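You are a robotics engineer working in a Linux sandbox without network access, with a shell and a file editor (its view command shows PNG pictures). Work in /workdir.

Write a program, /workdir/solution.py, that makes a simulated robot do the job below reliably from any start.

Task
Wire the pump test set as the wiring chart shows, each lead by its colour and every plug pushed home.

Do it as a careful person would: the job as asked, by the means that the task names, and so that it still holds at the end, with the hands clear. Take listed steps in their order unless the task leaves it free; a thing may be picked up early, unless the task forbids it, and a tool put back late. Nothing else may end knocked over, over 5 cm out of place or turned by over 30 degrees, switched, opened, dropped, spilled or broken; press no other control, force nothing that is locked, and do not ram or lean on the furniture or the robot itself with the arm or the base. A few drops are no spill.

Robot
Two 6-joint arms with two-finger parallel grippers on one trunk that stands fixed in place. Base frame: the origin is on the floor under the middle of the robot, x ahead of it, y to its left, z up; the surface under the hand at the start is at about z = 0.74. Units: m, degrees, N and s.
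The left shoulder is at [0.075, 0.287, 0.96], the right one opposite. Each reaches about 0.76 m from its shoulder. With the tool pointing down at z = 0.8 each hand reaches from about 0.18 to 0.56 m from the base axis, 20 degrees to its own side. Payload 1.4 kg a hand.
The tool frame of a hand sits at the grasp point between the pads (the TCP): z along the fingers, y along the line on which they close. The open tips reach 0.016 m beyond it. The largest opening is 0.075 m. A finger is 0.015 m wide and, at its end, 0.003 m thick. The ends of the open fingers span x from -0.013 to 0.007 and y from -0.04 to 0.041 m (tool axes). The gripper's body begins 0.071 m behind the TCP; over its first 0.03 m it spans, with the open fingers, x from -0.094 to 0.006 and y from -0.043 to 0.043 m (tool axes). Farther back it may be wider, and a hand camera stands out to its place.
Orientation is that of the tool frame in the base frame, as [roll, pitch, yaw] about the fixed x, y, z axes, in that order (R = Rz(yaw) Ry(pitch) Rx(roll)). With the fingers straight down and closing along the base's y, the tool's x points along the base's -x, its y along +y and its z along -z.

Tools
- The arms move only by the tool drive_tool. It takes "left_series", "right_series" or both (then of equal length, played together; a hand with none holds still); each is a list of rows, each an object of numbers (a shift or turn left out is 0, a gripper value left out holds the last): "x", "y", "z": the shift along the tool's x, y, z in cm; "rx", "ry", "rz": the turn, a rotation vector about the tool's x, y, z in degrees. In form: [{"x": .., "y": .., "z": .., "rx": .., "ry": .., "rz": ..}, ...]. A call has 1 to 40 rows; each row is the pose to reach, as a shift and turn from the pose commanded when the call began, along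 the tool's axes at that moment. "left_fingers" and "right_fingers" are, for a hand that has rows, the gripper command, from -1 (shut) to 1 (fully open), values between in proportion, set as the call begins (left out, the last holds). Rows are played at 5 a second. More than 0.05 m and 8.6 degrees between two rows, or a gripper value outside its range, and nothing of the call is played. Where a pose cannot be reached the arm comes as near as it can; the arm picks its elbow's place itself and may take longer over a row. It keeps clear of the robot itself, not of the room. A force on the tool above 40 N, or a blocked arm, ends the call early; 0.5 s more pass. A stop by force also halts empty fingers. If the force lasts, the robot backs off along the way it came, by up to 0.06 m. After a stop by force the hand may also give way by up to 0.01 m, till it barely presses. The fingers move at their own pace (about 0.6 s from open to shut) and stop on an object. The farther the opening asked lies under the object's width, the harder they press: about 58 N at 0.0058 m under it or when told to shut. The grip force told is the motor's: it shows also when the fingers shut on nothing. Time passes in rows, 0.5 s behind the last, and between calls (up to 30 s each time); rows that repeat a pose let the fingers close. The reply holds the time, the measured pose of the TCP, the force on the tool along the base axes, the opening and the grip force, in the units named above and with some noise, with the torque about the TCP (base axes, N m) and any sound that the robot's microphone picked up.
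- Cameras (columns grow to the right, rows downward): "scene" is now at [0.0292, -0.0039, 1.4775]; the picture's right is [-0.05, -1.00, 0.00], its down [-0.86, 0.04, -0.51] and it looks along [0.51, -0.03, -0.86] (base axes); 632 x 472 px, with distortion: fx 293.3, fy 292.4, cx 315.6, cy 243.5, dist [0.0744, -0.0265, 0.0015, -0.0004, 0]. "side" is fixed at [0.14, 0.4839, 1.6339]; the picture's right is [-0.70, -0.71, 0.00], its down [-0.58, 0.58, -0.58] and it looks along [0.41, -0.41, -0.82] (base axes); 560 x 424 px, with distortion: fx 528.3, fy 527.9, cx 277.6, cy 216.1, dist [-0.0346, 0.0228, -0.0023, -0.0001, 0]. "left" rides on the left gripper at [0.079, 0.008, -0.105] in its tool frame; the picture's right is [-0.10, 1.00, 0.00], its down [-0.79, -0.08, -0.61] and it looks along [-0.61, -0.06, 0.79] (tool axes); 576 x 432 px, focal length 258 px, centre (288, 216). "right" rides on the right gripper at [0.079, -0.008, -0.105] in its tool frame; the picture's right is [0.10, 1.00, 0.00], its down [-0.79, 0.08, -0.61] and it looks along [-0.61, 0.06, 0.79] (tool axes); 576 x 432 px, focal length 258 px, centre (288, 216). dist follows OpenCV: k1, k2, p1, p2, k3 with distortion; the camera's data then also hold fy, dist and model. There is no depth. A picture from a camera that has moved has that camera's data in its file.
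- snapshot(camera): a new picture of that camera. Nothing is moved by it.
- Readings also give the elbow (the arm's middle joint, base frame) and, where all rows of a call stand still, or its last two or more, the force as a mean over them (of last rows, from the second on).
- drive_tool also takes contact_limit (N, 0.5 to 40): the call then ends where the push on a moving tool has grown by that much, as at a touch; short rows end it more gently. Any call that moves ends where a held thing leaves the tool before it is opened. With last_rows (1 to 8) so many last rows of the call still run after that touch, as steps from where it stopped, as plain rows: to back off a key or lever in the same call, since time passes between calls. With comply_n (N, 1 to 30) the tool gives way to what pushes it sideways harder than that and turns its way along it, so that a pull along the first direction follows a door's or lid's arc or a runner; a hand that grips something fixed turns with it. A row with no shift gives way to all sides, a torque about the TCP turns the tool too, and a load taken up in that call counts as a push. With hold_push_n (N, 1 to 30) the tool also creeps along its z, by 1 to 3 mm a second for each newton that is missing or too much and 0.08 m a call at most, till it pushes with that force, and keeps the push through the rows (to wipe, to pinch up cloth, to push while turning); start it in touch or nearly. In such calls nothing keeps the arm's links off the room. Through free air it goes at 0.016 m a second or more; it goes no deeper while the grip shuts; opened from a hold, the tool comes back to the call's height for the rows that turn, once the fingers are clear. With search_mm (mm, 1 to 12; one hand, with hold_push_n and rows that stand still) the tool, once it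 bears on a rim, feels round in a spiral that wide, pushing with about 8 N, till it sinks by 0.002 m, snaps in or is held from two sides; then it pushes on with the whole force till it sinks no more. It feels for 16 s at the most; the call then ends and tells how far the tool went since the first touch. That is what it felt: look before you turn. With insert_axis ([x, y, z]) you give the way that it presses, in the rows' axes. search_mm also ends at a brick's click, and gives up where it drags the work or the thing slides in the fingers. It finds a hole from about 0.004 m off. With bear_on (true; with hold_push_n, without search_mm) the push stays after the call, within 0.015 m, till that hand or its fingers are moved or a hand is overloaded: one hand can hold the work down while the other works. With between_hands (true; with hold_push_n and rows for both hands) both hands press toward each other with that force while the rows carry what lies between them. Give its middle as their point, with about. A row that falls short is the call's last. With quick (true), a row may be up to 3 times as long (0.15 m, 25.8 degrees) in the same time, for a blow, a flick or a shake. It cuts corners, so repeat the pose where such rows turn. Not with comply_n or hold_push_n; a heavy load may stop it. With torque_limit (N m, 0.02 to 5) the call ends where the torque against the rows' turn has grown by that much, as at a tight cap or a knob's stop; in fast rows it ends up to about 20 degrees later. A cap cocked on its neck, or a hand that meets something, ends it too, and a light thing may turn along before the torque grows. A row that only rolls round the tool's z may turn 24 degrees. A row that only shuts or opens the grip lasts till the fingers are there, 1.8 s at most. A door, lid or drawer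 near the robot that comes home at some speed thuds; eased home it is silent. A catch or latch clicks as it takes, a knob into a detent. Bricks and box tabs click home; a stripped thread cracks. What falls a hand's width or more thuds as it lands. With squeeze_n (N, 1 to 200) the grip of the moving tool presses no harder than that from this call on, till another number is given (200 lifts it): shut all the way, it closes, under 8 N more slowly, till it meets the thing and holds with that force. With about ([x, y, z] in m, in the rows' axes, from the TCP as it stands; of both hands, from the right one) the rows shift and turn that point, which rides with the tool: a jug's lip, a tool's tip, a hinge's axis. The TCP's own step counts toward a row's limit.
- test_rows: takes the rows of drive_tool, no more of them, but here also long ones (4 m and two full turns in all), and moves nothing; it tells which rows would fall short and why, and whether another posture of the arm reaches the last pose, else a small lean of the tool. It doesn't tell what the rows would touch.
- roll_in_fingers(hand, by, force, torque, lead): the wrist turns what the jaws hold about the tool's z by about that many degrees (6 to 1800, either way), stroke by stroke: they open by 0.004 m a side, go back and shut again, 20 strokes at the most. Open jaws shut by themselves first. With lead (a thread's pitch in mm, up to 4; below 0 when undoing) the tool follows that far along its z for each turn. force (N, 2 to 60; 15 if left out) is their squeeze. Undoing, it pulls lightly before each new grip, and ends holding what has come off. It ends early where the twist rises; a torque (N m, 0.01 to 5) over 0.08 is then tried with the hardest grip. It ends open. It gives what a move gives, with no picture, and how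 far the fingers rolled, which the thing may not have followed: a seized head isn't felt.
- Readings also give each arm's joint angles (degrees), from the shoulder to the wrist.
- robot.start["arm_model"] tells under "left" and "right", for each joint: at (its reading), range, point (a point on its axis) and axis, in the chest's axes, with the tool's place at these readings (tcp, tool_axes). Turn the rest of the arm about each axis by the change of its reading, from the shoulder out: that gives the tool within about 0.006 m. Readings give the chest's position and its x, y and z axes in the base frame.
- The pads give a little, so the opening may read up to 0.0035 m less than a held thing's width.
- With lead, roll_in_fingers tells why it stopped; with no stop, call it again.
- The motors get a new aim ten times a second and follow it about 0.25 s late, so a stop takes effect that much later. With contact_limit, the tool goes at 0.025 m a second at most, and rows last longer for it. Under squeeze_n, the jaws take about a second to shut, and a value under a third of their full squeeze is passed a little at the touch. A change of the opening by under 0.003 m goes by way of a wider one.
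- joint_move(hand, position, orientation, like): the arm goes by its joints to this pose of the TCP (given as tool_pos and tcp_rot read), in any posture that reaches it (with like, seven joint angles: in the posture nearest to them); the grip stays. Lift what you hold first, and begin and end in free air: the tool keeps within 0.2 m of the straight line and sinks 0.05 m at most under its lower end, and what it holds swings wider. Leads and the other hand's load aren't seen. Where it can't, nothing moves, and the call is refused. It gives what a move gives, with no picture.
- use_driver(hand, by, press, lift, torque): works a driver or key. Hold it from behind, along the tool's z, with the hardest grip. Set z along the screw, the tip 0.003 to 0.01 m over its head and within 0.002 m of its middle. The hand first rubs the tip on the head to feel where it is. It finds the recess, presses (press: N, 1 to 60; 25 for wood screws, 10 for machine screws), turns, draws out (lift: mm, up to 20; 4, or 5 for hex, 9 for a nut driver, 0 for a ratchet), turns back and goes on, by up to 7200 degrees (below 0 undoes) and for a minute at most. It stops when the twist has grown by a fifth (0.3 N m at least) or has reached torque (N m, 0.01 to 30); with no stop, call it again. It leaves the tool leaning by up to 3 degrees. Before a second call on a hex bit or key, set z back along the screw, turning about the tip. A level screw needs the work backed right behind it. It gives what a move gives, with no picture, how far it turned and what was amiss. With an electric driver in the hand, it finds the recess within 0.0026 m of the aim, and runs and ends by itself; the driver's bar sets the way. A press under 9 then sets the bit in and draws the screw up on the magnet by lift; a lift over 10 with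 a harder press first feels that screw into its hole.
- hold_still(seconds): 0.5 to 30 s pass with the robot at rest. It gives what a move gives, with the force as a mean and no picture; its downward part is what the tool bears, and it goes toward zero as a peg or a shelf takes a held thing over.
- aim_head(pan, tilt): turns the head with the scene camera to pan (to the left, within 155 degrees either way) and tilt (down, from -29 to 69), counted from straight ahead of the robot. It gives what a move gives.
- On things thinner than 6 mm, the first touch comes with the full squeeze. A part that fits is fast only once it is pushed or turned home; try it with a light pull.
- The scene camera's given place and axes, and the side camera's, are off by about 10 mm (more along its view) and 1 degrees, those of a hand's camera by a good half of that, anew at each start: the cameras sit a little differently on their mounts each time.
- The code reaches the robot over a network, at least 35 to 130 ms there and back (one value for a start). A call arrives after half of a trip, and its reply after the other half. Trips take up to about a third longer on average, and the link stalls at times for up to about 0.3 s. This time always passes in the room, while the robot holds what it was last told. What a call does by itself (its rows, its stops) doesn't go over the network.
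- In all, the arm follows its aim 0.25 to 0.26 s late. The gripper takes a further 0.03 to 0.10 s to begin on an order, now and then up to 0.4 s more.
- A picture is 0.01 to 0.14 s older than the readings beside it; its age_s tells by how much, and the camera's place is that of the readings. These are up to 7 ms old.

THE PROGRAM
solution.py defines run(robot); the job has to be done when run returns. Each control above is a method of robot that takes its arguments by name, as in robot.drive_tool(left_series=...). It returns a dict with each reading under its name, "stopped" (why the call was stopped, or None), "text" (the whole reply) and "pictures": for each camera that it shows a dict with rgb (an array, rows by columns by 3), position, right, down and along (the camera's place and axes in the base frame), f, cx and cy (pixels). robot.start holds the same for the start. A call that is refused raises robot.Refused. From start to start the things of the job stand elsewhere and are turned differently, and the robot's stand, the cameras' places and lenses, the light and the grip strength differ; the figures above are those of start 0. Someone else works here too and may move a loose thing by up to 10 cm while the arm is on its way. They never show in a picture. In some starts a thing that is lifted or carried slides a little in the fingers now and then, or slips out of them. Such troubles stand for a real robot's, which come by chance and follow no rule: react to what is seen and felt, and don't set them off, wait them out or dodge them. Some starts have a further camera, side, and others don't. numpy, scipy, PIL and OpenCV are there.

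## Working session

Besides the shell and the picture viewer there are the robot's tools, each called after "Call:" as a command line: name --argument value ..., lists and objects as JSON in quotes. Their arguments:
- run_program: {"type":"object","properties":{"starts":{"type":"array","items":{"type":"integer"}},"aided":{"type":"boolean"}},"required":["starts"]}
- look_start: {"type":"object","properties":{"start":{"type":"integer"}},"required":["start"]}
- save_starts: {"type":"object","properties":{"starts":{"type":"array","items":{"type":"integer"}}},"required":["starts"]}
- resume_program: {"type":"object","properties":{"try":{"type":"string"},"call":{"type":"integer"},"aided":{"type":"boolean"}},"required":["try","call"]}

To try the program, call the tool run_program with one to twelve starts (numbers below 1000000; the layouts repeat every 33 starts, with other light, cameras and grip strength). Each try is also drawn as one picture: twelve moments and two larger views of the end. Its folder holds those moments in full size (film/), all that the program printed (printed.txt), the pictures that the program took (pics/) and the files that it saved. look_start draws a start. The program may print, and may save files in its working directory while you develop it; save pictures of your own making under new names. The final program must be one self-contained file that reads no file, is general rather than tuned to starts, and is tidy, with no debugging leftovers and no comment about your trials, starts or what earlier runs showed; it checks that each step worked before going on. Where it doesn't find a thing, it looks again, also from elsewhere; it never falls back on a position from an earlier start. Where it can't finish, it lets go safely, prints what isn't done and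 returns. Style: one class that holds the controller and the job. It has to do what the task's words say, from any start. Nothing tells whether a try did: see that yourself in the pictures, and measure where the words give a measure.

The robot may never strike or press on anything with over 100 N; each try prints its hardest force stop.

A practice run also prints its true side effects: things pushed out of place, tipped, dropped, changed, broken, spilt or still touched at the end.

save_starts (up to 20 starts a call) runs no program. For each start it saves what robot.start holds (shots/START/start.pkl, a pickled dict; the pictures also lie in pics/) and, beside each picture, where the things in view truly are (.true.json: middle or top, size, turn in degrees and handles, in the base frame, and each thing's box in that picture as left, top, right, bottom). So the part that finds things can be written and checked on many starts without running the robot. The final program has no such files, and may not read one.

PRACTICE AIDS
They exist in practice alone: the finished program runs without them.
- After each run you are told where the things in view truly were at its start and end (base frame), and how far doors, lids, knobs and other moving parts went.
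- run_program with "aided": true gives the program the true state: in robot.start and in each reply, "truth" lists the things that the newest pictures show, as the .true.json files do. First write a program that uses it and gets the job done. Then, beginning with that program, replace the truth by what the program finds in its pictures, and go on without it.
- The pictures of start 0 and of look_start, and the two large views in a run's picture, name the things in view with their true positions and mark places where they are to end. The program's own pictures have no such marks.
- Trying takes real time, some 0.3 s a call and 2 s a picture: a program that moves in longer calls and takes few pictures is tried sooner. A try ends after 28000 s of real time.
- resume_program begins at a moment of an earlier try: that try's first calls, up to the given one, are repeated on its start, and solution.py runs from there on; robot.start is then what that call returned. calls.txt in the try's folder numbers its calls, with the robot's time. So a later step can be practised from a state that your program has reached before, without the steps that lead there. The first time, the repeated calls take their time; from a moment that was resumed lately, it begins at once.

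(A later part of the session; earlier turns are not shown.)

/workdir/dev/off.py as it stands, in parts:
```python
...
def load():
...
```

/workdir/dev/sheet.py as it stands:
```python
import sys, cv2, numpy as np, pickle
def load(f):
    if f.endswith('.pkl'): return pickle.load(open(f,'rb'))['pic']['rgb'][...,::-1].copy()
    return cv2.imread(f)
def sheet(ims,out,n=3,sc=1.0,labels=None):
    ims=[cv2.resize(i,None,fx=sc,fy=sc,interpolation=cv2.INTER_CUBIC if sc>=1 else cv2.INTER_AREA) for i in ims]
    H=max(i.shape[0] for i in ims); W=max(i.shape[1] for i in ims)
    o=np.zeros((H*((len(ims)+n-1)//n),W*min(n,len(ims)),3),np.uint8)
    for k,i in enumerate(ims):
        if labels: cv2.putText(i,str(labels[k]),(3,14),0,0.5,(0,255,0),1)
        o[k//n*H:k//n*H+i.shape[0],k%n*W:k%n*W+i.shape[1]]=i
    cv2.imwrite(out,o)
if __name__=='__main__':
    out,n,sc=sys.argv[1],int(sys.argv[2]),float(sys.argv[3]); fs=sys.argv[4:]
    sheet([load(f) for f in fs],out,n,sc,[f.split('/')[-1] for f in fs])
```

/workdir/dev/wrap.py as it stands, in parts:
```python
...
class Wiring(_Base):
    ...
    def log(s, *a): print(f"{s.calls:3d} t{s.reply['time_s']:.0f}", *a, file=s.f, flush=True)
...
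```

```bash
cd /workdir && cat dev/wrap.py build.sh dev/sum.sh; ls runs | tail -8; ls runs/023_start1 | head; sed -n 25,75p runs/023_start1/calls.txt | cut -c1-220
```

```text
# ======================= development logging =======================
import pickle, time
np.set_printoptions(precision=4, suppress=True, linewidth=200)
_Base = Wiring
def _p(T): return f"[{T[0,3]*1e3:.1f} {T[1,3]*1e3:.1f} {T[2,3]*1e3:.1f} y{heading(T):.1f} p{np.degrees(np.arcsin(T[2,0])):.1f}]"
class Wiring(_Base):
    def __init__(s, robot):
        s.f = open('log.txt', 'w'); s.n = 0; s.calls = 0; s.stage = ''
        super().__init__(robot)
    def log(s, *a): print(f"{s.calls:3d} t{s.reply['time_s']:.0f}", *a, file=s.f, flush=True)
    def __setattr__(s, k, v):
        object.__setattr__(s, k, v)
        if k in ('debug4', 'debug7'):
            view, r = v; plug = k == 'debug4'
            s.log('     see' if plug else '     pan', s.n, None if r.pose is None else _p(r.pose), 'in tool', None if r.pose is None else ((inv(view.tool) @ r.pose)[:3, 3] * 1000).round(1), f'{r.sharp:.2f} {r.tinted:.2f}' if plug else f'{r.clear:.2f}')
            if plug:
                m = s.plug_marks(view, r.pose[None]); px = m.pixels[0]; ok = np.sum(sample(view.grain, m.pixels) * m.grain, 2)[0] > .3; vis = sample(view.free, m.pixels)[0] > .5
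            else:
                px, n, rr, found, vis, sw = s.debug; ok = found & (np.abs(rr) < .9)
            lo = np.clip(px.min(0) - 25, 0, [560, 420]).astype(int); hi = np.clip(px.max(0) + 25, lo + 8, [576, 432]).astype(int)
            sc = min(2.5, 300 / max(hi - lo)); im = np.clip((view.rgb[..., ::-1] / 255) ** .7 * 270, 0, 255).astype(np.uint8)
            z = cv2.resize(im[lo[1]:hi[1], lo[0]:hi[0]], None, fx=sc, fy=sc, interpolation=cv2.INTER_CUBIC)
            for p, f, vv in zip(px, ok, vis):
                cv2.circle(z, tuple(((p - lo + .5) * sc).astype(int).tolist()), 0, (255, 128, 0) if not vv else (0, 255, 0) if f else (0, 0, 255), -1)
            cv2.imwrite(f"{'o' if plug else 'p'}{s.n:03d}.png", z)
        if k == 'debug5': s.log('     landed', _p(v), 'tips', round(s.fingertip_level(s.pose(s.hand), s.gap(s.hand)), 4), s.reply[s.hand + '_force'])
        if k == 'debug6': s.log('     depth', v[0], round(v[1] * 1000, 1), (v[2] * 1000).round(1), s.reply[s.hand + '_force'], [t[:3] for t in s.true(s.stage, True)])
    def true(s, colour, held=False, r=None):
        t = [t for t in (r or s.reply).get('truth') or [] if t['name'] == colour + ' plug']
        if held: t = sorted(t, key=lambda t: norm(t['centre'] - s.pose(s.hand)[:3, 3]))[:1]
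        return [(*t['centre'], t['yaw'], t['tilt']) for t in t]
    def play(s, hand, steps, **o):
        super().play(hand, steps, **o); s.calls += 1; r = s.reply
        if r['stopped'] or r.get('heard'): s.log('     !!', (r['stopped'] or '')[:70], r.get('heard'), r[hand + '_force'])
        if o and r[hand + '_finger_force'] > 5: s.log('     gap', r[hand + '_finger_gap'], r[hand + '_finger_force'])
    def settle(s, hand, target, tol, point=(0, 0, 0)):
        c = s.calls; super().settle(hand, target, tol, point); e = inv(s.pose(hand)) @ target
        if s.calls - c > 5: s.log('     settle', s.calls - c, round(norm(carry(e, point) - point) * 1000, 1), np.degrees(untwist(e)[3:]).round(1))
    def look(s, hand):
        r = s.robot.snapshot(camera=hand); s.calls += 1; s.n = s.calls; pic = r['pictures'][hand]
        pickle.dump(dict(pic={k: v for k, v in pic.items() if k != 'rgb'}, read={k: v for k, v in s.reply.items() if k not in ('pictures', 'truth', 'arm_model')}, truth=r.get('truth'),
                         state=s.state, mount=s.arms[hand].mount, hand=hand, stage=s.stage), open(f'm{s.n:03d}.pickle', 'wb'))
        return s.make_view(hand, pic, s.gap(hand))
    def survey(s, *a, **k):
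        s.stage = 'survey'; c = s.calls; old = list(s.plugs); super().survey(*a, **k)
        if s.calls > c: s.log('survey', s.calls - c, *[f'{p.colour}[{p.pose[0,3]*1e3:.0f} {p.pose[1,3]*1e3:.0f} y{heading(p.pose):.0f}]{p.clear:.2f}' for p in s.plugs if not any(p is o for o in old)])
    def find_boxes(s):
        super().find_boxes(); s.log('boxes', s.state[12:], [b.labels for b in s.boxes.values()])
    def carry_out(s, job):
        g = job.grasp; s.hand = g.hand; s.stage = job.plug.colour
        s.log('JOB', job.name, _p(job.plug.pose), *((job.socket.box.name[:4], job.socket.label) if job.socket else ()), g.hand, 'direct' if g.direct else 'lay', f'turn={g.turn} tilt={g.tilt} lean={g.lean} roll={g.roll} cost={g.cost:.0f}')
        super().carry_out(job)
    def clear_hand(s, hand):
        super().clear_hand(hand); s.log('  done', sum(x.done for x in s.sockets))
    def look_down(s, *a):
        v = super().look_down(*a); return v
    def next_job(s):
        s.robot.snapshot(camera='scene'); s.calls += 1
        cv2.imwrite('clutter.png', (s.clutter[::-1, ::-1] * 255).astype(np.uint8))
        return super().next_job()
    def lay_down(s, g, wish):
        r = super().lay_down(g, wish); s.log('  laid', _p(r), 'wish', _p(wish)); return r
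_print = print
def run(robot):
    w = Wiring(robot)
    def print_(*a, **k):
        if 'file' in k or not str(a[0]).startswith('Setback'): _print(*a, **k)
        if 'file' not in k: w.log('  >>', *a)
    globals()['print'] = print_
    try: w.work()
    finally:
        _print('calls', w.calls, 'done', sum(x.done for x in w.sockets), 'cpu', round(time.process_time()))
        robot.snapshot(camera='scene')
#!/bin/bash
cd /workdir; cat src/p*.py > v/final.py
if [ "$1" = final ]; then cp v/final.py solution.py; else cat v/final.py dev/wrap.py > solution.py; fi
python3 -m py_compile solution.py && wc -l solution.py
#!/bin/bash
# one line per job; only those with trouble unless ALL=1
for r in "$@"; do echo "== $r"; awk -v all=$ALL 'function out(){ if(j!="" && (all || n>1 || r ~ />>/ || r ~ /!/ || (d && !(r ~ /SNAP/)))) print j, "tries",n, r } /JOB/{out(); k++; j=$1" "$4" "$5" "$6" "$7" "$9" "$(NF-6)" "$(NF-5)" "$(NF-4)" "$(NF-3)" "$(NF-2); d=($0 ~ /direct/); n=0; r=""} /depth before/{n++} /snap/{r=r" SNAP"} / pop /{r=r" !POP"} /left the tool/{r=r" !SLIP"} />>/{r=r" >>"$6" "$7" "$8" "$9" "$10" "$11} END{out(); print k,"jobs"}' /workdir/runs/$r/log.txt | sed 's/turn=0 //; s/tilt=37 //; s/lean=0//' | cut -c1-130; done
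022_start0
022_start1
022_start2
022_start3
023_start0
023_start1
023_start2
023_start4
calls.txt
clutter.png
film
film.png
log.txt
m003.pickle
m005.pickle
m008.pickle
m010.pickle
m012.pickle
25 75.7 s snapshot
26 80.2 s drive_tool
27 80.2 s snapshot
28 83.8 s drive_tool
29 83.9 s snapshot
30 86.3 s drive_tool
31 86.3 s snapshot
32 88.1 s snapshot
33 89.4 s drive_tool
34 92.2 s drive_tool
35 95.8 s drive_tool
36 95.9 s snapshot
37 100.2 s drive_tool
38 100.3 s snapshot
39 102.0 s drive_tool
40 102.8 s drive_tool
41 103.5 s drive_tool
42 104.7 s drive_tool
43 105.5 s drive_tool
44 106.2 s drive_tool
45 106.2 s snapshot
46 107.5 s drive_tool
47 108.3 s drive_tool
48 109.0 s drive_tool
49 109.8 s drive_tool
50 110.6 s drive_tool
51 111.3 s drive_tool
52 112.5 s drive_tool
53 113.2 s drive_tool
54 114.0 s drive_tool
55 114.0 s snapshot
56 115.5 s drive_tool
57 116.7 s drive_tool
58 118.8 s drive_tool
59 119.9 s drive_tool
60 121.3 s drive_tool
61 122.1 s drive_tool
62 122.9 s drive_tool
63 123.8 s drive_tool
64 125.0 s drive_tool
65 126.2 s drive_tool
66 129.9 s drive_tool
67 130.0 s snapshot
68 135.8 s drive_tool
69 135.8 s snapshot
70 137.2 s drive_tool
71 141.2 s drive_tool
72 141.2 s snapshot
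73 145.2 s drive_tool
74 145.9 s drive_tool
75 146.0 s snapshot
```

```bash
cd /workdir && grep -n "fell short" -B12 runs/023_start1/log.txt | grep -v "see \|pan " | cut -c1-200 | head -70; cat runs/023_start1/printed.txt | tail -5; ls runs/023_start1 | grep -v "^[mop][0-9]"
```

```text
1- 10 t25 boxes [ 0.5187  0.2269  0.015   0.5244 -0.0343  0.0157  0.531  -0.3035  0.0153] [['*', '_'], ['P+', 'P-', 'U', 'V', 'W'], ['V', 'W', 'U']]
2- 31 t86 survey 21 yellow[380 102 y88]1.58 yellow[384 -360 y-92]1.56 black[444 275 y93]1.66 black[464 -212 y-84]1.53 brown[466 183 y93]1.57 brown[507 -294 y-85]1.53 red[354 227 y93]1.67 red[403 -241 
3- 32 t86 JOB ('blue', 'draw') [336.4 -342.7 744.5 y-88.5 p-0.0] right lay turn=0 tilt=37 lean=0 roll=0 cost=0
7- 45 t106      landed [7.7 1.5 0.7 y-0.6 p-0.2] tips 0.7426 [-1.2, 1.0, 7.0]
9- 55 t114      landed [0.2 0.5 1.0 y-0.9 p0.1] tips 0.7424 [-1.2, 0.6, 6.4]
10- 56 t116      gap 0.0118 54.1
11- 63 t124   laid [362.3 -502.9 746.3 y-90.0 p-0.0] wish [326.3 -502.9 0.0 y-90.0 p-0.0]
12- 64 t125   done 0
13: 68 t136   >> Setback: the right hand fell short of its aim.
14- 69 t136 JOB ('yellow', 'draw') [384.5 -359.6 747.3 y-91.8 p-0.0] right lay turn=0 tilt=37 lean=0 roll=0 cost=0
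18- 80 t150      landed [1.7 0.5 0.9 y-0.7 p-0.0] tips 0.7427 [0.4, 1.4, 5.2]
19- 81 t152      gap 0.012 54.3
20- 89 t160   laid [402.5 -502.5 746.3 y-90.0 p-0.0] wish [379.7 -502.5 0.0 y-90.0 p-0.0]
21- 90 t162   done 0
22: 94 t172   >> Setback: the right hand fell short of its aim.
--
32-124 t207   done 0
33-129 t218 survey 5 black[398 482 y89]1.56 black[448 1 y-83]1.52
34-130 t218 JOB ('red', 'draw') [354.1 227.0 743.8 y92.7 p0.0] left lay turn=0 tilt=10 lean=0 roll=0 cost=4
38-141 t236      landed [2.7 -2.1 0.6 y1.3 p0.3] tips 0.7405 [-3.2, 3.0, 6.4]
39-142 t237      gap 0.0119 53.8
40-150 t247   laid [362.6 480.0 746.3 y90.0 p0.0] wish [402.7 480.0 0.0 y90.0 p0.0]
41-151 t248   done 0
42-156 t258 survey 5 red[369 481 y89]1.65 red[363 -2 y-94]1.62
43-157 t258 JOB ('brown', 'draw') [506.8 -293.8 745.0 y-85.4 p-0.0] right lay turn=15 tilt=37 lean=15 roll=0 cost=10
44:160 t271   >> Setback: the right hand fell short of its aim.
45-160 t271   done 0
46-161 t271 JOB ('brown', 'draw') [506.8 -293.8 746.3 y-85.4 p-0.0] right lay turn=15 tilt=37 lean=15 roll=0 cost=10
50-170 t280      landed [8.8 3.9 2.0 y-1.9 p-0.0] tips 0.7442 [-1.0, 0.1, 4.6]
52-180 t288      landed [-2.5 -0.8 2.6 y-2.4 p0.0] tips 0.7437 [-2.9, 0.4, 7.9]
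53-181 t289      gap 0.0117 54.0
54-189 t298   laid [452.6 -501.6 746.3 y-90.0 p-0.0] wish [465.9 -501.6 0.0 y-90.0 p-0.0]
55-190 t300   done 0
56:194 t310   >> Setback: the right hand fell short of its aim.
57-195 t310 JOB ('black', 0) [448.3 1.1 743.2 y-83.1 p-0.0] CONT P- left direct turn=0 tilt=37 lean=0 roll=0 cost=0
58:197 t315   >> Setback: the right hand fell short of its aim.
--
140-370 t524      depth grip -0.3 [-1.3] [-2.7, 1.1, 0.5] [(0.471, 0.01, 0.787)]
141-374 t528      depth before -6.0 [-0.7 -2.3] [1.0, -1.8, -0.8] [(0.474, 0.01, 0.783)]
142-375 t532      depth felt 3.6 [-0.5 -2.2] [-1.6, 0.1, 0.0] [(0.482, 0.009, 0.783)]
143-376 t536      depth 25 14.0 [-0.8 -1. ] [-0.4, 0.0, 0.9] [(0.494, 0.009, 0.784)]
144-377 t542      !!  snap [1.8, -0.7, -1.4]
145-377 t542      depth 32 17.4 [-1.8 -0.6] [1.8, -0.7, -1.4] [(0.498, 0.01, 0.784)]
146-379 t544   done 4
147-389 t561 survey 9 brown[467 -24 y88]1.55 brown[451 -506 y-92]1.47 blue[363 -503 y-90]1.66 blue[334 -20 y97]1.58 yellow[392 -18 y95]1.61 yellow[400 -499 y-91]1.58
148-390 t561 JOB ('brown', 0) [467.2 -24.5 743.3 y87.8 p0.0] CONT U right direct turn=0 tilt=37 lean=0 roll=0 cost=0
149:392 t569   >> Setback: the right hand fell short of its aim.
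calls 693 done 10 cpu 204
calls.txt
clutter.png
film
film.png
log.txt
pics
printed.txt
solution.py
```

```bash
cd /workdir && sed -n 57,112p runs/023_start1/log.txt | cut -c1-170; python3 - <<'E'
import pickle,glob,numpy as np
np.set_printoptions(precision=3,suppress=True,linewidth=200)
for r in ('023_start0','023_start1','023_start2','023_start4'):
    f=sorted(glob.glob(f'runs/{r}/m*.pickle'))[-1]; m=pickle.load(open(f,'rb')); print(r,np.degrees(m['state'][:12]).round(1),m['state'][12:])
E
```

```text
195 t310 JOB ('black', 0) [448.3 1.1 743.2 y-83.1 p-0.0] CONT P- left direct turn=0 tilt=37 lean=0 roll=0 cost=0
197 t315   >> Setback: the right hand fell short of its aim.
197 t315   done 0
198 t315 JOB ('red', 0) [362.5 -2.0 744.4 y-94.1 p-0.0] CONT P+ left direct turn=0 tilt=37 lean=0 roll=0 cost=0
200 t319      see 200 [362.6 -7.0 747.3 y-94.8 p0.9] in tool [13.7 16.4 83.3] 0.66 1.00
202 t323      see 202 [361.7 -8.5 747.1 y-94.4 p2.0] in tool [-3.9 -1.5 39.4] 0.67 1.00
207 t327      see 207 [361.5 -9.8 746.7 y-94.7 p-0.1] in tool [-17.8  -0.4  26.4] 0.59 0.89
207 t327      landed [3.2 -1.9 0.9 y0.1 p-0.2] tips 0.743 [-1.8, 2.0, 5.5]
208 t329      gap 0.0121 53.8
211 t333      see 211 [475.7 54.3 873.2 y1.4 p3.0] in tool [-15.2  -0.2  23.3] 0.48 0.00
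211 t333      pan 211 [524.3 -29.9 787.8 y1.6 p0.0] in tool [  4.9 -81.8 121.6] 0.99
214 t337      see 214 [495.9 58.7 785.7 y1.6 p-0.7] in tool [-14.7  -0.3  23.4] 0.46 0.00
214 t337      pan 214 [524.6 -29.6 787.5 y1.6 p0.1] in tool [-37.  -89.5  36. ] 0.98
214 t337      depth grip -4.1 [-1.] [1.8, 0.1, 0.0] [(0.471, 0.049, 0.785)]
216 t340      depth before -5.6 [-0.2 -1.6] [-5.4, 4.8, 0.6] [(0.477, 0.049, 0.783)]
217 t344      depth felt 11.7 [-0.  -0.7] [1.3, -0.2, 1.9] [(0.494, 0.05, 0.784)]
218 t348      !!  snap [2.1, -3.1, 0.6]
218 t348      depth 25 15.7 [ 0.6 -0.3] [2.1, -3.1, 0.6] [(0.498, 0.05, 0.784)]
220 t350   done 1
223 t355 survey 3 red[359 397 y78]1.61
224 t355 JOB ('red', 'last') [358.6 397.0 742.1 y78.0 p0.0] ARRA * left direct turn=0 tilt=37 lean=0 roll=0 cost=0
227 t362      see 227 [358.1 398.1 744.9 y78.6 p0.1] in tool [15.9  5.  84.2] 0.72 1.00
230 t368      see 230 [358.0 402.3 745.5 y78.4 p1.0] in tool [-10.9  -1.3  43. ] 0.72 1.00
235 t372      see 235 [357.9 401.1 746.0 y78.0 p-0.5] in tool [-16.2  -0.7  24.9] 0.65 0.97
235 t372      landed [5.9 0.4 0.6 y0.3 p-0.0] tips 0.7418 [0.3, -1.5, 6.4]
244 t379      see 244 [357.0 396.2 747.2 y78.0 p-0.5] in tool [-18.3  -0.4  24.8] 0.64 0.95
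244 t379      landed [0.8 0.5 0.6 y-0.3 p0.4] tips 0.7415 [-5.2, -2.5, 10.1]
245 t381      gap 0.0117 53.7
248 t385      see 248 [460.5 246.2 863.2 y2.4 p-2.9] in tool [-18.4   0.1  25.7] 0.43 0.00
248 t385      pan 248 [516.9 229.8 785.8 y1.0 p0.4] in tool [-17.8 -16.3 121.5] 0.98
252 t389      see 252 [493.0 249.5 783.9 y0.6 p-0.1] in tool [-18.9  -0.4  28.4] 0.41 0.00
252 t389      pan 252 [517.7 231.9 786.2 y1.0 p0.3] in tool [-39.2 -18.3  42.2] 0.91
252 t389      depth grip 1.5 [-1.3] [1.4, 0.4, -0.6] [(0.473, 0.238, 0.784)]
253 t390      depth before -7.0 [-0.4 -1.4] [-2.4, 0.5, -0.6] [(0.476, 0.241, 0.783)]
254 t395      depth felt 10.1 [-1.  -0.6] [3.4, -0.7, 1.5] [(0.493, 0.241, 0.784)]
255 t399      !!  snap [0.7, -0.5, 0.8]
255 t399      depth 25 15.2 [0.8 1.8] [0.7, -0.5, 0.8] [(0.498, 0.241, 0.786)]
257 t401   done 2
258 t401 JOB ('black', 0) [448.3 1.1 746.3 y-83.1 p-0.0] CONT P- left direct turn=15 tilt=37 lean=0 roll=0 cost=6
260 t404      see 260 [449.3 -4.6 744.6 y-81.9 p-2.7] in tool [-2.9  4.8 88.2] 0.56 0.96
262 t408      see 262 [451.4 -10.8 739.2 y-81.2 p-5.2] in tool [-2.9 -5.6 48.5] 0.60 0.80
267 t413      see 267 [451.7 -9.3 744.7 y-80.3 p0.0] in tool [-13.6  -5.6  25.2] 0.63 0.77
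267 t413      landed [9.6 1.2 0.9 y-0.9 p-0.1] tips 0.7426 [-3.1, 3.3, 7.0]
278 t422      see 278 [452.9 -0.7 746.6 y-78.0 p-2.1] in tool [-10.2  -5.3  21.3] 0.64 0.79
278 t422      landed [9.1 1.2 1.2 y-2.6 p1.7] tips 0.7426 [-2.7, 1.8, 5.9]
290 t431      see 290 [454.9 1.7 746.6 y-77.1 p-1.6] in tool [-8.  -5.3 18.5] 0.62 0.85
290 t431      landed [10.6 1.7 1.3 y-1.7 p2.6] tips 0.742 [-3.8, 0.8, 7.7]
302 t441      see 302 [459.8 -0.6 743.4 y-76.0 p-6.1] in tool [-8.2 -5.8 26.7] 0.44 0.75
302 t441      landed [12.3 2.7 2.9 y-1.4 p2.0] tips 0.7446 [0.9, -0.2, 5.6]
303 t443   >> Setback: the fingers did not come down beside the black plug.
304 t444   done 2
305 t444 JOB ('black', 1) [398.1 481.5 743.5 y89.2 p0.0] ARRA _ left direct turn=0 tilt=37 lean=0 roll=0 cost=0
307 t449      see 307 [393.4 491.5 739.4 y91.3 p0.6] in tool [15.2 31.  98.4] 0.65 0.90
309 t454      see 309 [392.1 494.0 742.4 y92.4 p1.0] in tool [-8.2  3.4 42.5] 0.64 0.81
316 t460      see 316 [392.6 487.6 744.9 y91.1 p-0.3] in tool [-12.9   2.1  23.4] 0.66 0.68
316 t460      landed [10.7 -3.1 0.9 y1.2 p0.1] tips 0.7416 [0.1, -0.9, 7.9]
023_start0 [-0.5  0.3 -0.   1.1  0.2 -0.9  1.  -0.1  0.3 -1.   1.3 -1.9] [ 0.508  0.273  0.008  0.511  0.013  0.009  0.514 -0.258  0.01 ]
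023_start1 [-1.4  0.5 -0.6  0.2  1.   2.9  1.8 -1.1  1.2 -6.   1.4  2.1] [ 0.516  0.231  0.023  0.524 -0.03   0.027  0.533 -0.3    0.027]
023_start2 [ 0.2 -0.1  0.4  1.1 -0.5  0.3 -0.2 -0.1  0.6  2.   0.9 -0.4] [ 0.456  0.216 -0.011  0.453 -0.045 -0.011  0.451 -0.315 -0.01 ]
023_start4 [ 1.  -0.5  0.5 -3.8  0.2  3.4 -0.6 -0.1 -0.  -0.8  1.7 -2.1] [ 0.526  0.26  -0.017  0.521 -0.001 -0.017  0.517 -0.272 -0.018]
```

```bash
cd /workdir && cat dev/rv.py dev/off.py | head -70; python3 - <<'E'
import pickle,glob,numpy as np
np.set_printoptions(precision=4,suppress=True,linewidth=200)
for n in (260,262,267,278,290,302):
    m=pickle.load(open(f'runs/023_start1/m{n:03d}.pickle','rb'))
    print(n,m['read']['left_tool_pos'],m['read']['left_tcp_rot'],[(t['centre'],t['yaw'],t['tilt']) for t in m['truth'] if t['name']=='black plug'])
E
python3 dev/rv.py 023_start1 3 0.8 260 262 267 278 290 302
```

```text
"""python3 dev/rv.py run ncols scale n1 n2 ... -> v/a.png of the raw pictures"""
import sys,glob,os,re,cv2,numpy as np; sys.path.insert(0,'/workdir/dev')
from sheet import sheet
def picfile(run,n):
    ms=sorted(int(os.path.basename(f)[1:-7]) for f in glob.glob(f'/workdir/runs/{run}/m*.pickle'))
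    ps=sorted([f for f in glob.glob(f'/workdir/runs/{run}/pics/*.png') if re.search(r'/0*[1-9]\d*_(left|right)',f)],key=lambda f:int(os.path.basename(f).split('_')[0]))
    return ps[ms.index(n)]
if __name__=='__main__':
    run,nc,sc=sys.argv[1],int(sys.argv[2]),float(sys.argv[3]); ns=[int(a) for a in sys.argv[4:]]
    sheet([np.clip((cv2.imread(picfile(run,n))/255)**.8*265,0,255).astype(np.uint8) for n in ns],'/workdir/v/a.png',nc,sc,ns)
"""offline harness"""
import sys,glob,pickle,time,re,os,types; sys.path.insert(0,'/workdir/dev')
import numpy as np, cv2
from sheet import sheet
np.set_printoptions(precision=4,suppress=True,linewidth=170)
def load():
    code=''.join(open(p).read() for p in sorted(glob.glob('/workdir/src/p*.py')))
    open('/workdir/v/gen.py','w').write(code)
    g={}; exec(compile(code,'/workdir/v/gen.py','exec'),g)
    class W(g['Wiring']):
        def __init__(s,st): super().__init__(types.SimpleNamespace(start=st))
        def view(s,f):
            d=pickle.load(open(f,'rb')); h=os.path.basename(f).split('_')[1]; s.reply=d['read']
            v=s.make_view(h,d['pic'],s.gap(h)); v.truth=d['snap'].get('truth'); return v
    g['W']=W; return g
def start(s): return pickle.load(open(f'/workdir/shots/{s%33}/start.pkl','rb'))
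def overlay(v,dbg,box=None,sc=3,gam=0.7):
    px,n,r,found,vis,sw=dbg
    if box is None:
        lo=np.clip(px.min(0)-12,0,[560,420]).astype(int); hi=np.clip(px.max(0)+12,lo+8,[576,432]).astype(int); box=(*lo,*hi)
    im=np.clip((v.rgb[...,::-1]/255)**gam*270,0,255).astype(np.uint8)
    z=cv2.resize(im[box[1]:box[3],box[0]:box[2]],None,fx=sc,fy=sc,interpolation=cv2.INTER_CUBIC)
    for p,nn,rr,f,vv in zip(px,n,r,found,vis):
        q=tuple(((p-box[:2]+.5)*sc).astype(int)); 
        cv2.circle(z,q,1,(0,255,0) if f and abs(rr)<.9 else (0,0,255) if vv else (255,128,0),-1)
    return z
def runview(w,run,n):
    d=pickle.load(open(f'/workdir/runs/{run}/m{n:03d}.pickle','rb')); h=d['hand']; w.reply=d['read']; w.state=d['state']; w.arms[h].mount=d['mount']
    ms=sorted(glob.glob(f'/workdir/runs/{run}/m*.pickle'),key=lambda f:int(os.path.basename(f)[1:-7])); k=[int(os.path.basename(f)[1:-7]) for f in ms].index(n)
    ps=sorted([f for f in glob.glob(f'/workdir/runs/{run}/pics/*.png') if re.search(r'/0*[1-9]\d*_(left|right)',f)],key=lambda f:int(os.path.basename(f).split('_')[0]))
    assert h in ps[k]; pic=dict(d['pic'],rgb=cv2.imread(ps[k])[...,::-1].copy())
    v=w.make_view(h,pic,w.gap(h)); v.truth=d['truth']; v.stage=d['stage']; return v
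260 [0.4168, 0.0343, 0.8165] [179.7, 35.9, 107.9] [([0.397, 0.46, 0.746], -1.0, 90), ([0.435, 0.006, 0.746], 6.0, 90)]
262 [0.4355, 0.011, 0.7779] [179.0, 37.6, 108.0] [([0.397, 0.46, 0.746], -1.0, 90), ([0.435, 0.006, 0.746], 6.0, 90)]
267 [0.437, 0.0073, 0.7584] [178.7, 37.4, 108.8] [([0.397, 0.46, 0.746], -1.0, 90), ([0.436, 0.006, 0.746], 7.0, 90)]
278 [0.4392, 0.0114, 0.7585] [177.5, 39.4, 108.7] [([0.397, 0.46, 0.746], -1.0, 90), ([0.437, 0.006, 0.746], 9.0, 90)]
290 [0.4421, 0.0108, 0.7578] [178.0, 40.2, 110.8] [([0.397, 0.46, 0.746], 0.0, 90), ([0.439, 0.006, 0.746], 10.0, 90)]
302 [0.445, 0.0139, 0.7607] [177.6, 39.7, 112.0] [([0.397, 0.46, 0.746], 0.0, 90), ([0.443, 0.007, 0.747], 10.0, 90)]
```

View /workdir/v/a.png

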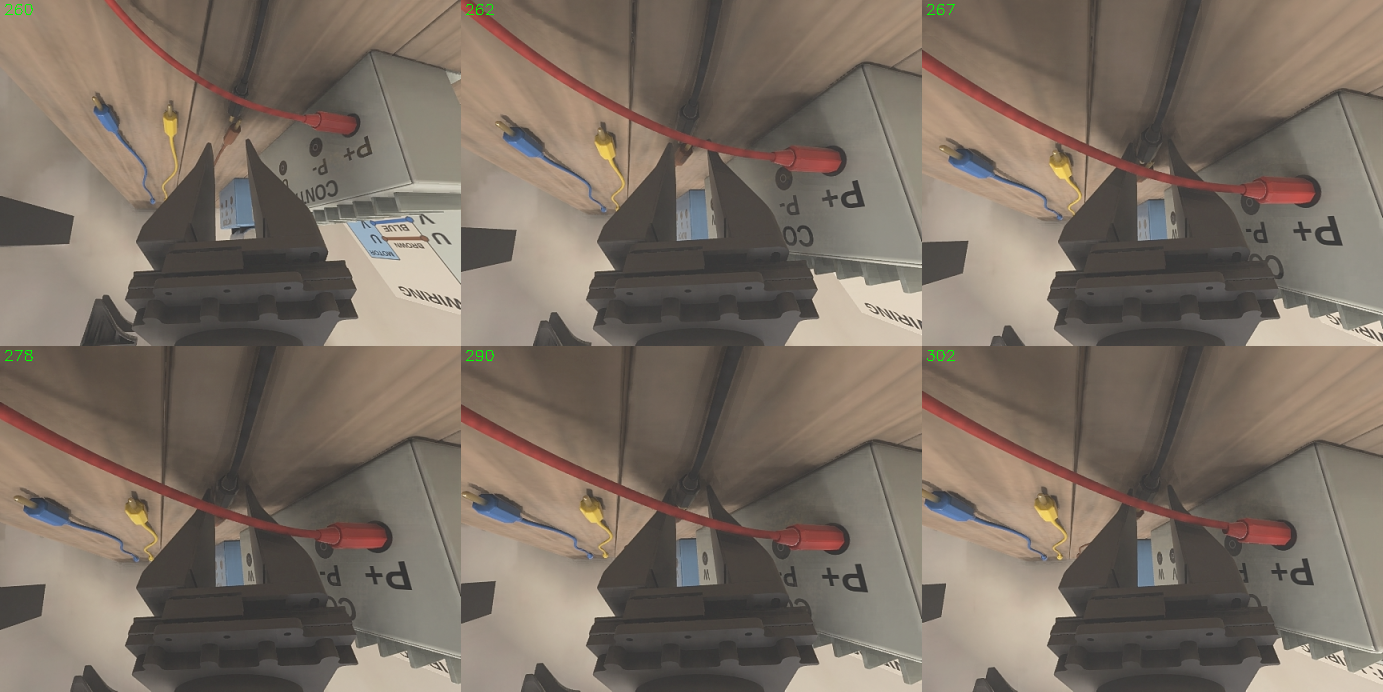

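```bash
cd /workdir && python3 - <<'E'
import re,glob,numpy as np
np.set_printoptions(precision=1,suppress=True,linewidth=200)
R=[]
for f in sorted(glob.glob('runs/023_start*/log.txt')):
    k=0;last=None;prev=None
    for l in open(f):
        if 'JOB' in l: k=0; job=l.split(); hand='left' if ' left ' in l else 'right'; direct='direct' in l; tilt=int(re.search(r'tilt=(\d+)',l)[1])
        m=re.search(r'see \d+ \[(\S+) (\S+) (\S+) y(\S+) p',l)
        if m: prev,last=last,np.array(list(map(float,m.groups())))
        m=re.search(r'landed \[(\S+) (\S+) (\S+) y',l)
        if m:
            a=np.radians(last[3]); d=last[:3]-prev[:3]
            R.append((k,hand=='left',tilt,float(m[1]),float(m[2]),d[0]*np.cos(a)+d[1]*np.sin(a),d[2],abs(last[1]),last[0],f[12:16])); k+=1
A=np.array([r[:9] for r in R],float)
for k in range(4):
    a=A[A[:,0]==k]; print(k,len(a),'along',a[:,3].mean().round(1),a[:,3].std().round(1),'lat',a[:,4].mean().round(1),a[:,4].std().round(1),'est change along',a[:,5].mean().round(1),a[:,5].std().round(1))
a=A[A[:,0]==0]
print(a[np.argsort(a[:,7])][:,[1,2,7,8,3,4,5,6]])
E
```

```text
0 71 along 6.2 3.5 lat -0.0 1.5 est change along -1.3 2.4
1 47 along 0.9 2.9 lat 0.4 1.4 est change along -5.0 2.6
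2 9 along 1.9 4.4 lat 0.2 2.3 est change along -1.5 1.7
3 4 along 3.5 6.4 lat 1.3 2.0 est change along 0.8 2.7
[[  1.   37.    9.3 451.7   9.6   1.2  -1.4   5.5]
 [  1.   37.    9.8 361.5   3.2  -1.9   1.3  -0.4]
 [  0.   37.   12.3 391.3   3.8   1.6  -0.4   2. ]
 [  1.   37.   13.3 345.7   8.7   2.8  -5.    3.2]
 [  0.   37.   14.1 467.2   8.1   1.9  -1.1   3.2]
 [  0.   37.   15.  311.8   3.4  -0.6   1.8   0.2]
 [  0.   37.   15.2 461.2   6.    2.5   1.4  -0.1]
 [  1.   37.   15.5 449.6   7.4   0.1  -1.9   0.4]
 [  1.   37.   15.9 445.2  -1.7  -0.   -3.4   1.8]
 [  0.   37.   16.  329.7   5.2  -1.   -1.1   1.2]
 [  0.   37.   17.4 379.6   4.1  -0.6   2.7   0. ]
 [  1.   37.   17.7 283.5  -1.2   0.3  -0.4  -0.2]
 [  0.   37.   18.4 314.    7.9  -0.3  -0.8   0.8]
 [  1.   37.   19.4 333.4   7.5  -0.9   1.8   1.1]
 [  0.   37.   20.9 372.3   5.2  -0.5  -2.2   0.8]
 [  1.   37.   23.1 396.4  14.8  -0.3  -4.6   3.8]
 [  0.   37.   24.1 246.6  11.4  -2.   -3.4   2.2]
 [  1.   37.   27.  395.8   7.5   0.5  -3.5   1.7]
 [  1.   37.   28.7 409.5  -1.8  -0.4  -1.4   0.8]
 [  0.   37.   32.1 293.3   7.3  -0.7  -2.4   1.2]
 [  0.   37.   34.9 366.8   5.5   2.1   1.5   0.3]
 [  0.   37.   47.6 466.4   9.9  -0.3  -1.    0.2]
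 [  1.   10.  231.9 350.5   2.7  -2.1  -1.4  -0.7]
 [  0.   10.  261.  295.2   2.5   0.8  -1.1   1.2]
 [  0.   37.  285.1 461.5   5.2   2.4  -0.2   0.2]
 [  1.   37.  285.3 441.5   9.2  -2.9  -3.6   2.2]
 [  1.   37.  285.6 352.5   5.4  -2.4  -1.4   1.2]
 [  0.   37.  286.2 393.9  -0.9  -0.1   1.4  -0.9]
 [  0.   37.  290.9 312.3   3.7   0.3  -1.1   0.9]
 [  1.   37.  291.8 424.5   4.1  -1.2   3.6  -0.8]
 [  1.   37.  293.3 445.4   5.8  -1.9   1.9  -0.8]
 [  0.   37.  298.1 504.9   8.8   3.9  -2.    2.2]
 [  1.   37.  317.1 415.3  12.7  -1.4  -7.1   3.8]
 [  0.   37.  321.5 367.9   7.5   3.4  -3.6   1.6]
 [  0.   37.  322.6 394.7   5.7  -0.7  -0.3  -1.3]
 [  1.   37.  326.5 360.2   5.4  -0.1  -3.9   2.6]
 [  1.   37.  328.4 324.9   7.    0.2  -1.7   1. ]
 [  0.   37.  348.  334.3   7.7   1.5  -3.3   2.3]
 [  0.   37.  357.  334.2   3.    0.8  -2.5   1.8]
 [  0.   37.  357.4 425.2   9.7   0.2   0.3  -0.4]
 [  0.   37.  358.3 382.9   1.7   0.5  -2.4   2.1]
 [  0.   37.  360.4 303.7   5.7   0.7  -1.6   1.3]
 [  0.   37.  364.1 451.5   6.7   0.9   0.2   0.2]
 [  1.   37.  367.4 336.5   2.7  -0.7  -1.9   0.6]
 [  0.   37.  367.9 439.7   5.4  -0.8   2.7  -1.8]
 [  0.   37.  375.3 392.5   9.2  -1.1  -3.5  -0.1]
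 [  0.   37.  380.5 395.2   9.2  -1.2   1.5  -5.6]
 [  0.   37.  380.9 437.1   3.2  -1.4   8.    2.3]
 [  0.   37.  382.2 430.6   3.9   1.7   0.1   4. ]
 [  1.   37.  383.2 439.6   7.7   0.8  -1.5   1. ]
 [  0.   37.  384.3 448.3  10.1  -1.   -0.3  -0.6]
 [  1.   37.  394.4 407.5   6.8  -1.1  -3.7   1. ]
 [  0.   37.  396.3 405.4   5.6   0.4   1.7  -1. ]
 [  0.   37.  396.7 407.3  11.8   1.3  -2.6  -5.1]
 [  1.   37.  401.1 357.9   5.9   0.4  -1.2   0.5]
 [  1.   37.  401.2 301.6   7.4   0.   -2.8   1.3]
 [  0.   37.  411.2 344.6  -0.5   0.2   0.2   0.5]
 [  0.   37.  414.6 254.4   6.3   1.7  -2.5   2.6]
 [  1.   37.  419.4 419.7   7.3  -2.6  -2.9   1.4]
 [  0.   37.  420.3 368.6  10.4   2.6  -1.1  -4.2]
 [  0.   37.  426.9 353.6  -2.1  -2.4   0.7  -0.3]
 [  1.   37.  435.7 388.    9.    0.6  -0.8   0.9]
 [  1.   37.  438.6 374.9   5.1  -0.2  -2.1   1.8]
 [  0.   37.  442.  373.9  11.8   0.2  -2.7   1.5]
 [  0.   37.  451.2 398.2  11.3   1.3  -4.6   2. ]
 [  0.   37.  453.3 290.4   6.4  -0.3  -2.5   1.8]
 [  1.   37.  459.  349.1   9.8  -2.6  -3.5   1.1]
 [  0.   37.  471.3 397.5   4.4  -0.2  -1.7   1.5]
 [  0.   37.  476.4 436.8   9.   -0.5  -0.2  -0.2]
 [  1.   37.  487.6 392.6  10.7  -3.1  -6.4   2.5]
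 [  0.   37.  488.4 340.7   4.8   0.6  -4.4   1.6]]
```

```bash
cd /workdir && grep -c pop runs/02[0-3]*/log.txt | tr '\n' ' '; grep -n "JOB\|survey\|>>\|laid" runs/023_start4/log.txt | cut -c1-150 | head -60; grep -B4 "not where" runs/023_start4/log.txt | grep see | cut -c1-120
```

```text
runs/020_start0/log.txt:0 runs/021_start0/log.txt:0 runs/021_start1/log.txt:0 runs/021_start2/log.txt:0 runs/021_start3/log.txt:0 runs/022_start0/log.txt:0 runs/022_start1/log.txt:0 runs/022_start2/log.txt:0 runs/022_start3/log.txt:0 runs/023_start0/log.txt:0 runs/023_start1/log.txt:0 runs/023_start2/log.txt:0 runs/023_start4/log.txt:0 2: 31 t86 survey 21 black[447 279 y92]1.67 black[491 -197 y-88]1.39 brown[461 -277 y-89]1.58 brown[487 202 y87]1.57 yellow[395 198 y90]1.69 yellow[393
3: 32 t86 JOB ('red', 'draw') [362.7 323.1 742.4 y88.0 p0.0] left lay turn=0 tilt=37 lean=0 roll=0 cost=0
9: 53 t114   laid [381.0 511.1 746.3 y90.0 p0.0] wish [339.8 511.1 0.0 y90.0 p0.0]
11: 59 t127 survey 5 red[380 502 y92]1.64 red[351 24 y-98]1.59
12: 60 t127 JOB ('brown', 'draw') [461.0 -276.7 741.5 y-89.3 p-0.0] right lay turn=0 tilt=37 lean=0 roll=0 cost=1
18: 85 t163   laid [451.1 -471.0 746.3 y-90.0 p-0.0] wish [487.0 -471.0 0.0 y-90.0 p-0.0]
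20: 91 t175 survey 5 brown[458 -466 y-83]1.54 brown[480 9 y82]1.42
21: 92 t175 JOB ('black', 'draw') [446.5 279.4 744.6 y92.3 p0.0] left lay turn=-15 tilt=37 lean=0 roll=0 cost=4
27:116 t211   laid [410.9 510.8 746.3 y90.0 p0.0] wish [490.7 510.8 0.0 y90.0 p0.0]
29:125 t235 survey 8 black[407 494 y90]1.51 black[469 28 y-74]1.44
30:126 t235 JOB ('blue', 'draw') [311.6 -284.5 743.9 y-91.6 p-0.0] right lay turn=15 tilt=37 lean=0 roll=0 cost=4
36:144 t262   laid [351.2 -471.9 746.3 y-90.0 p-0.0] wish [324.8 -471.9 0.0 y-90.0 p-0.0]
38:150 t274 survey 5 blue[310 13 y94]1.61 blue[358 -464 y-88]1.61
39:151 t274 JOB ('yellow', 'draw') [393.5 -280.1 746.3 y-90.2 p-0.0] right lay turn=15 tilt=37 lean=0 roll=0 cost=4
45:174 t306   laid [391.2 -472.1 746.3 y-90.0 p-0.0] wish [395.1 -472.1 0.0 y-90.0 p-0.0]
47:180 t318 survey 5 yellow[395 -468 y-88]1.60 yellow[382 11 y89]1.57
48:181 t318 JOB ('brown', 0) [480.0 9.5 741.2 y81.6 p0.0] CONT U right direct turn=0 tilt=37 lean=-8 roll=0 cost=3
51:187 t335   >> Setback: the brown plug is not where it was.
53:193 t348 survey 5 brown[451 -356 y-86]1.44 brown[463 120 y76]1.43
54:194 t348 JOB ('brown', 'draw') [451.3 -355.8 743.3 y-86.4 p-0.0] right lay turn=0 tilt=37 lean=0 roll=0 cost=0
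62:229 t389   laid [451.1 -472.2 746.3 y-90.0 p-0.0] wish [463.1 -472.2 0.0 y-90.0 p-0.0]
64:248 t431 survey 18 brown[457 -474 y-87]1.52 brown[460 1 y84]1.34
65:249 t431 JOB ('black', 0) [468.7 27.6 745.1 y-73.6 p-0.0] CONT P- left direct turn=0 tilt=37 lean=0 roll=0 cost=0
68:255 t447   >> Setback: the black plug is not where it was.
70:261 t458 survey 5 black[458 -83 y-75]1.49 black[411 389 y92]1.41
71:262 t458 JOB ('black', 'draw') [410.7 389.4 742.5 y92.2 p0.0] left lay turn=0 tilt=37 lean=0 roll=0 cost=0
79:293 t498   laid [421.2 509.8 746.3 y90.0 p0.0] wish [458.1 509.8 0.0 y90.0 p0.0]
81:302 t522 survey 8 black[424 508 y90]1.52 black[459 33 y-82]1.37
82:303 t522 JOB ('yellow', 0) [381.6 11.1 745.3 y88.9 p0.0] CONT W right direct turn=0 tilt=37 lean=0 roll=0 cost=0
121:376 t625 survey 3 yellow[394 -444 y-66]1.63
122:377 t625 JOB ('yellow', 'last') [393.8 -444.2 747.7 y-66.2 p-0.0] MOTO W right direct turn=0 tilt=37 lean=0 roll=0 cost=0
142:420 t680 JOB ('red', 0) [350.8 23.6 743.7 y-97.8 p-0.0] CONT P+ left direct turn=0 tilt=37 lean=0 roll=0 cost=0
143:423 t688   >> Setback: the left hand fell short of its aim.
145:424 t688 JOB ('brown', 0) [460.2 1.3 742.7 y83.7 p0.0] CONT U right direct turn=0 tilt=37 lean=0 roll=0 cost=0
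148:430 t706   >> Setback: the brown plug is not where it was.
150:458 t756 survey 27 brown[447 -374 y-86]1.51 brown[462 102 y72]1.28
151:459 t756 JOB ('brown', 'draw') [447.0 -373.6 744.8 y-86.5 p-0.0] right lay turn=0 tilt=37 lean=0 roll=0 cost=0
159:489 t794   laid [431.3 -472.5 746.3 y-90.0 p-0.0] wish [461.9 -472.5 0.0 y-90.0 p-0.0]
161:516 t841 survey 26 brown[439 -473 y-86]1.54 brown[450 2 y84]1.16
162:517 t841 JOB ('black', 0) [458.9 32.8 745.1 y-82.4 p-0.0] CONT P- left direct turn=0 tilt=37 lean=0 roll=0 cost=0
165:523 t854   >> Setback: the black plug is not where it was.
167:529 t865 survey 5 black[456 -71 y-83]1.56 black[425 414 y92]1.48
168:530 t865 JOB ('black', 'draw') [424.9 413.7 742.9 y91.6 p0.0] left lay turn=0 tilt=37 lean=0 roll=0 cost=0
176:560 t901   laid [421.3 509.5 746.3 y90.0 p0.0] wish [455.7 509.5 0.0 y90.0 p0.0]
178:580 t942 survey 19 black[421 506 y91]1.47 black[450 25 y-88]1.31
179:581 t942 JOB ('blue', 0) [310.3 13.3 745.3 y94.1 p0.0] CONT V right direct turn=0 tilt=37 lean=0 roll=0 cost=0
182:586 t952 JOB ('red', 0) [350.8 23.6 746.3 y-97.8 p-0.0] CONT P+ left direct turn=0 tilt=37 lean=0 roll=0 cost=0
183:589 t965   >> Setback: the left hand fell short of its aim.
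185:590 t965 JOB ('black', 0) [450.0 25.4 742.9 y-87.6 p-0.0] CONT P- left direct turn=0 tilt=37 lean=0 roll=0 cost=0
196:610 t990   >> Setback: the black plug did not go into its socket.
197:617 t999   laid [401.3 10.4 746.3 y-84.5 p-0.0] wish [445.8 10.4 748.7 y-84.5 p-0.0]
199:623 t1011 survey 5 black[434 380 y26]1.58 black[409 31 y-47]1.51
200:624 t1011 JOB ('brown', 0) [449.6 2.5 746.1 y84.5 p0.0] CONT U right direct turn=0 tilt=37 lean=0 roll=0 cost=0
203:630 t1026   >> Setback: the brown plug is not where it was.
205:636 t1037 survey 5 brown[459 103 y78]1.55 brown[430 -373 y-92]1.44
206:637 t1037 JOB ('brown', 'draw') [430.1 -372.8 743.7 y-92.2 p-0.0] right lay turn=0 tilt=37 lean=0 roll=0 cost=0
212:656 t1064   laid [431.3 -472.5 746.3 y-90.0 p-0.0] wish [459.5 -472.5 0.0 y-90.0 p-0.0]
214:662 t1076 survey 5 brown[437 -465 y-88]1.57 brown[449 14 y84]1.31
215:663 t1076 JOB ('brown', 1) [437.2 -464.8 743.4 y-88.0 p-0.0] MOTO U right direct turn=0 tilt=37 lean=8 roll=0 cost=3
234:712 t1150 survey 16 brown[460 5 y54]1.37
184 t328      see 184 [462.3 48.6 752.8 y100.8 p1.2] in tool [-19.2  34.  100.9] 0.48 -0.11
186 t331      see 186 [460.2 47.9 753.4 y105.0 p2.6] in tool [-31.5  28.5  69.5] 0.50 -0.10
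252 t440      see 252 [441.8 -0.7 752.1 y-67.2 p5.1] in tool [ -5.3 -23.2 102.6] 0.29 0.42
254 t443      see 254 [424.6 32.2 760.2 y-75.0 p2.2] in tool [  9.9 -37.1  35.3] 0.27 0.34
427 t697      see 427 [445.5 22.8 754.2 y74.7 p5.6] in tool [ 2.1 38.7 98.8] 0.27 0.43
429 t701      see 429 [444.6 30.2 750.3 y78.2 p1.6] in tool [-13.5  17.3  70.3] 0.23 0.44
520 t846      see 520 [442.6 0.4 749.4 y-85.8 p1.0] in tool [ -8.7   7.4 107.4] 0.37 0.37
522 t850      see 522 [439.2 0.3 742.3 y-78.1 p1.7] in tool [-11.  -21.   77.6] 0.28 0.41
627 t1019      see 627 [437.4 8.8 748.7 y78.2 p0.8] in tool [17.9 36.8 92.9] 0.27 0.23
629 t1022      see 629 [435.0 1.4 746.6 y80.9 p1.1] in tool [ 8.1 12.9 55.4] 0.25 0.43
```

```bash
cd /workdir && python3 - <<'E'
import pickle,glob,numpy as np
for n in (178,180,184,186,189,191,193,246,248,252,254,257):
    try: m=pickle.load(open(f'runs/023_start4/m{n:03d}.pickle','rb'))
    except: continue
    h=m['hand'];print(n,m['read']['time_s'],h,m['read'][h+'_tool_pos'],m['read'][h+'_tcp_rot'],[(t['name'][:3],t['centre']) for t in m['truth'] if t['name'] in('black plug','brown plug')])
E
ls runs/023_start4/m1[6-9]*; python3 dev/rv.py 023_start4 3 0.8 180 184 186 248 252 254
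```

```text
178 312.2 right [0.4212, -0.4519, 0.8996] [178.0, 0.9, 178.7] [('bla', [0.389, 0.489, 0.746]), ('bla', [0.454, 0.046, 0.747]), ('bro', [0.447, 0.119, 0.747]), ('bro', [0.447, -0.335, 0.746])]
180 318.0 right [0.4287, -0.0248, 0.9121] [177.6, -0.2, 178.8] [('bla', [0.389, 0.489, 0.746]), ('bla', [0.454, 0.046, 0.747]), ('bro', [0.447, 0.119, 0.747]), ('bro', [0.447, -0.335, 0.746])]
184 327.7 right [0.4605, -0.023, 0.8255] [-172.2, 37.2, -95.5] [('bla', [0.389, 0.489, 0.746]), ('bla', [0.454, 0.046, 0.747]), ('bro', [0.447, 0.119, 0.747]), ('bro', [0.447, -0.335, 0.746])]
186 331.1 right [0.4606, -0.0152, 0.7915] [-174.1, 37.4, -95.6] [('bla', [0.389, 0.489, 0.746]), ('bla', [0.454, 0.046, 0.747]), ('bro', [0.447, 0.119, 0.747]), ('bro', [0.447, -0.335, 0.746])]
191 340.8 right [0.4263, -0.0445, 0.9037] [178.7, -2.2, -179.7] [('bla', [0.389, 0.489, 0.746]), ('bla', [0.454, 0.046, 0.747]), ('bro', [0.447, 0.119, 0.747]), ('bro', [0.447, -0.335, 0.746])]
193 347.9 right [0.4388, -0.446, 0.8928] [179.0, -1.8, 177.8] [('bla', [0.389, 0.489, 0.746]), ('bla', [0.454, 0.046, 0.747]), ('bro', [0.447, 0.119, 0.747]), ('bro', [0.447, -0.335, 0.746])]
248 431.4 left [0.4295, 0.0786, 0.9009] [-178.1, -2.6, 177.2] [('bla', [0.393, 0.384, 0.746]), ('bla', [0.448, -0.066, 0.748]), ('bro', [0.445, 0.002, 0.747]), ('bro', [0.452, -0.452, 0.746])]
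252 439.7 left [0.4427, 0.083, 0.8235] [-176.6, 34.7, 106.3] [('bla', [0.448, -0.066, 0.748]), ('bro', [0.445, 0.002, 0.747]), ('bro', [0.452, -0.452, 0.746])]
254 443.2 left [0.4516, 0.0702, 0.7869] [-178.3, 34.8, 105.4] [('bla', [0.448, -0.066, 0.748]), ('bro', [0.445, 0.002, 0.747]), ('bro', [0.452, -0.452, 0.746])]
runs/023_start4/m165.pickle
runs/023_start4/m178.pickle
runs/023_start4/m180.pickle
runs/023_start4/m184.pickle
runs/023_start4/m186.pickle
runs/023_start4/m191.pickle
runs/023_start4/m193.pickle
runs/023_start4/m197.pickle
runs/023_start4/m199.pickle
```

```bash
cd /workdir && grep -h -A1 "snap" runs/023_start*/log.txt | grep depth | awk '{print $4,$5,$(NF-2),$(NF-1),$NF}' | sort | awk '{printf "%s | ", $0} NR%4==0{print ""}'; grep -h "depth 32" -B1 runs/023*/log.txt | grep -v snap | grep -c "depth 25"; cat runs/023_start0/printed.txt | tail -30 | cut -c1-200
```

```text
25 13.2 [(0.498, -0.081, 0.785)] | 25 13.7 [(0.448, 0.01, 0.784)] | 25 14.1 [(0.448, -0.31, 0.784)] | 25 14.5 [(0.498, -0.26, 0.784)] | 
25 14.6 [(0.498, 0.291, 0.784)] | 25 14.9 [(0.498, 0.0, 0.784)] | 25 15.2 [(0.498, 0.241, 0.786)] | 25 15.4 [(0.498, 0.099, 0.784)] | 
25 15.5 [(0.448, 0.05, 0.785)] | 25 15.5 [(0.498, -0.08, 0.784)] | 25 15.7 [(0.498, 0.05, 0.784)] | 25 16.0 [(0.498, 0.099, 0.784)] | 
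25 16.3 [(0.448, -0.05, 0.784)] | 25 16.6 [(0.498, -0.268, 0.786)] | 25 16.6 [(0.498, 0.06, 0.784)] | 25 16.7 [(0.498, 0.291, 0.784)] | 
25 17.4 [(0.448, -0.09, 0.785)] | 25 17.4 [(0.448, -0.268, 0.785)] | 25 17.6 [(0.498, -0.302, 0.784)] | 25 18.6 [(0.498, -0.218, 0.785)] | 
25 18.7 [(0.498, 0.199, 0.786)] | 25 19.1 [(0.498, -0.218, 0.785)] | 25 19.7 [(0.498, 0.249, 0.785)] | 25 23.7 [(0.497, 0.059, 0.785)] | 
32 14.4 [(0.498, -0.13, 0.785)] | 32 14.6 [(0.498, -0.302, 0.786)] | 32 16.2 [(0.447, 0.199, 0.785)] | 32 16.9 [(0.446, -0.352, 0.786)] | 
32 17.1 [(0.498, -0.31, 0.787)] | 32 17.4 [(0.498, 0.01, 0.784)] | 32 17.5 [(0.498, 0.0, 0.784)] | 32 18.8 [(0.497, 0.249, 0.785)] | 
32 19.3 [(0.498, -0.352, 0.786)] | felt 13.5 [(0.497, -0.05, 0.784)] | felt 13.9 [(0.447, 0.241, 0.784)] | felt 14.9 [(0.446, -0.13, 0.784)] | 
felt 16.0 [(0.497, -0.26, 0.784)] | felt 16.1 [(0.497, -0.09, 0.784)] | felt 16.1 [(0.498, -0.04, 0.785)] | felt 16.7 [(0.498, -0.04, 0.785)] | 
0
calls 575 done 10 cpu 186
```

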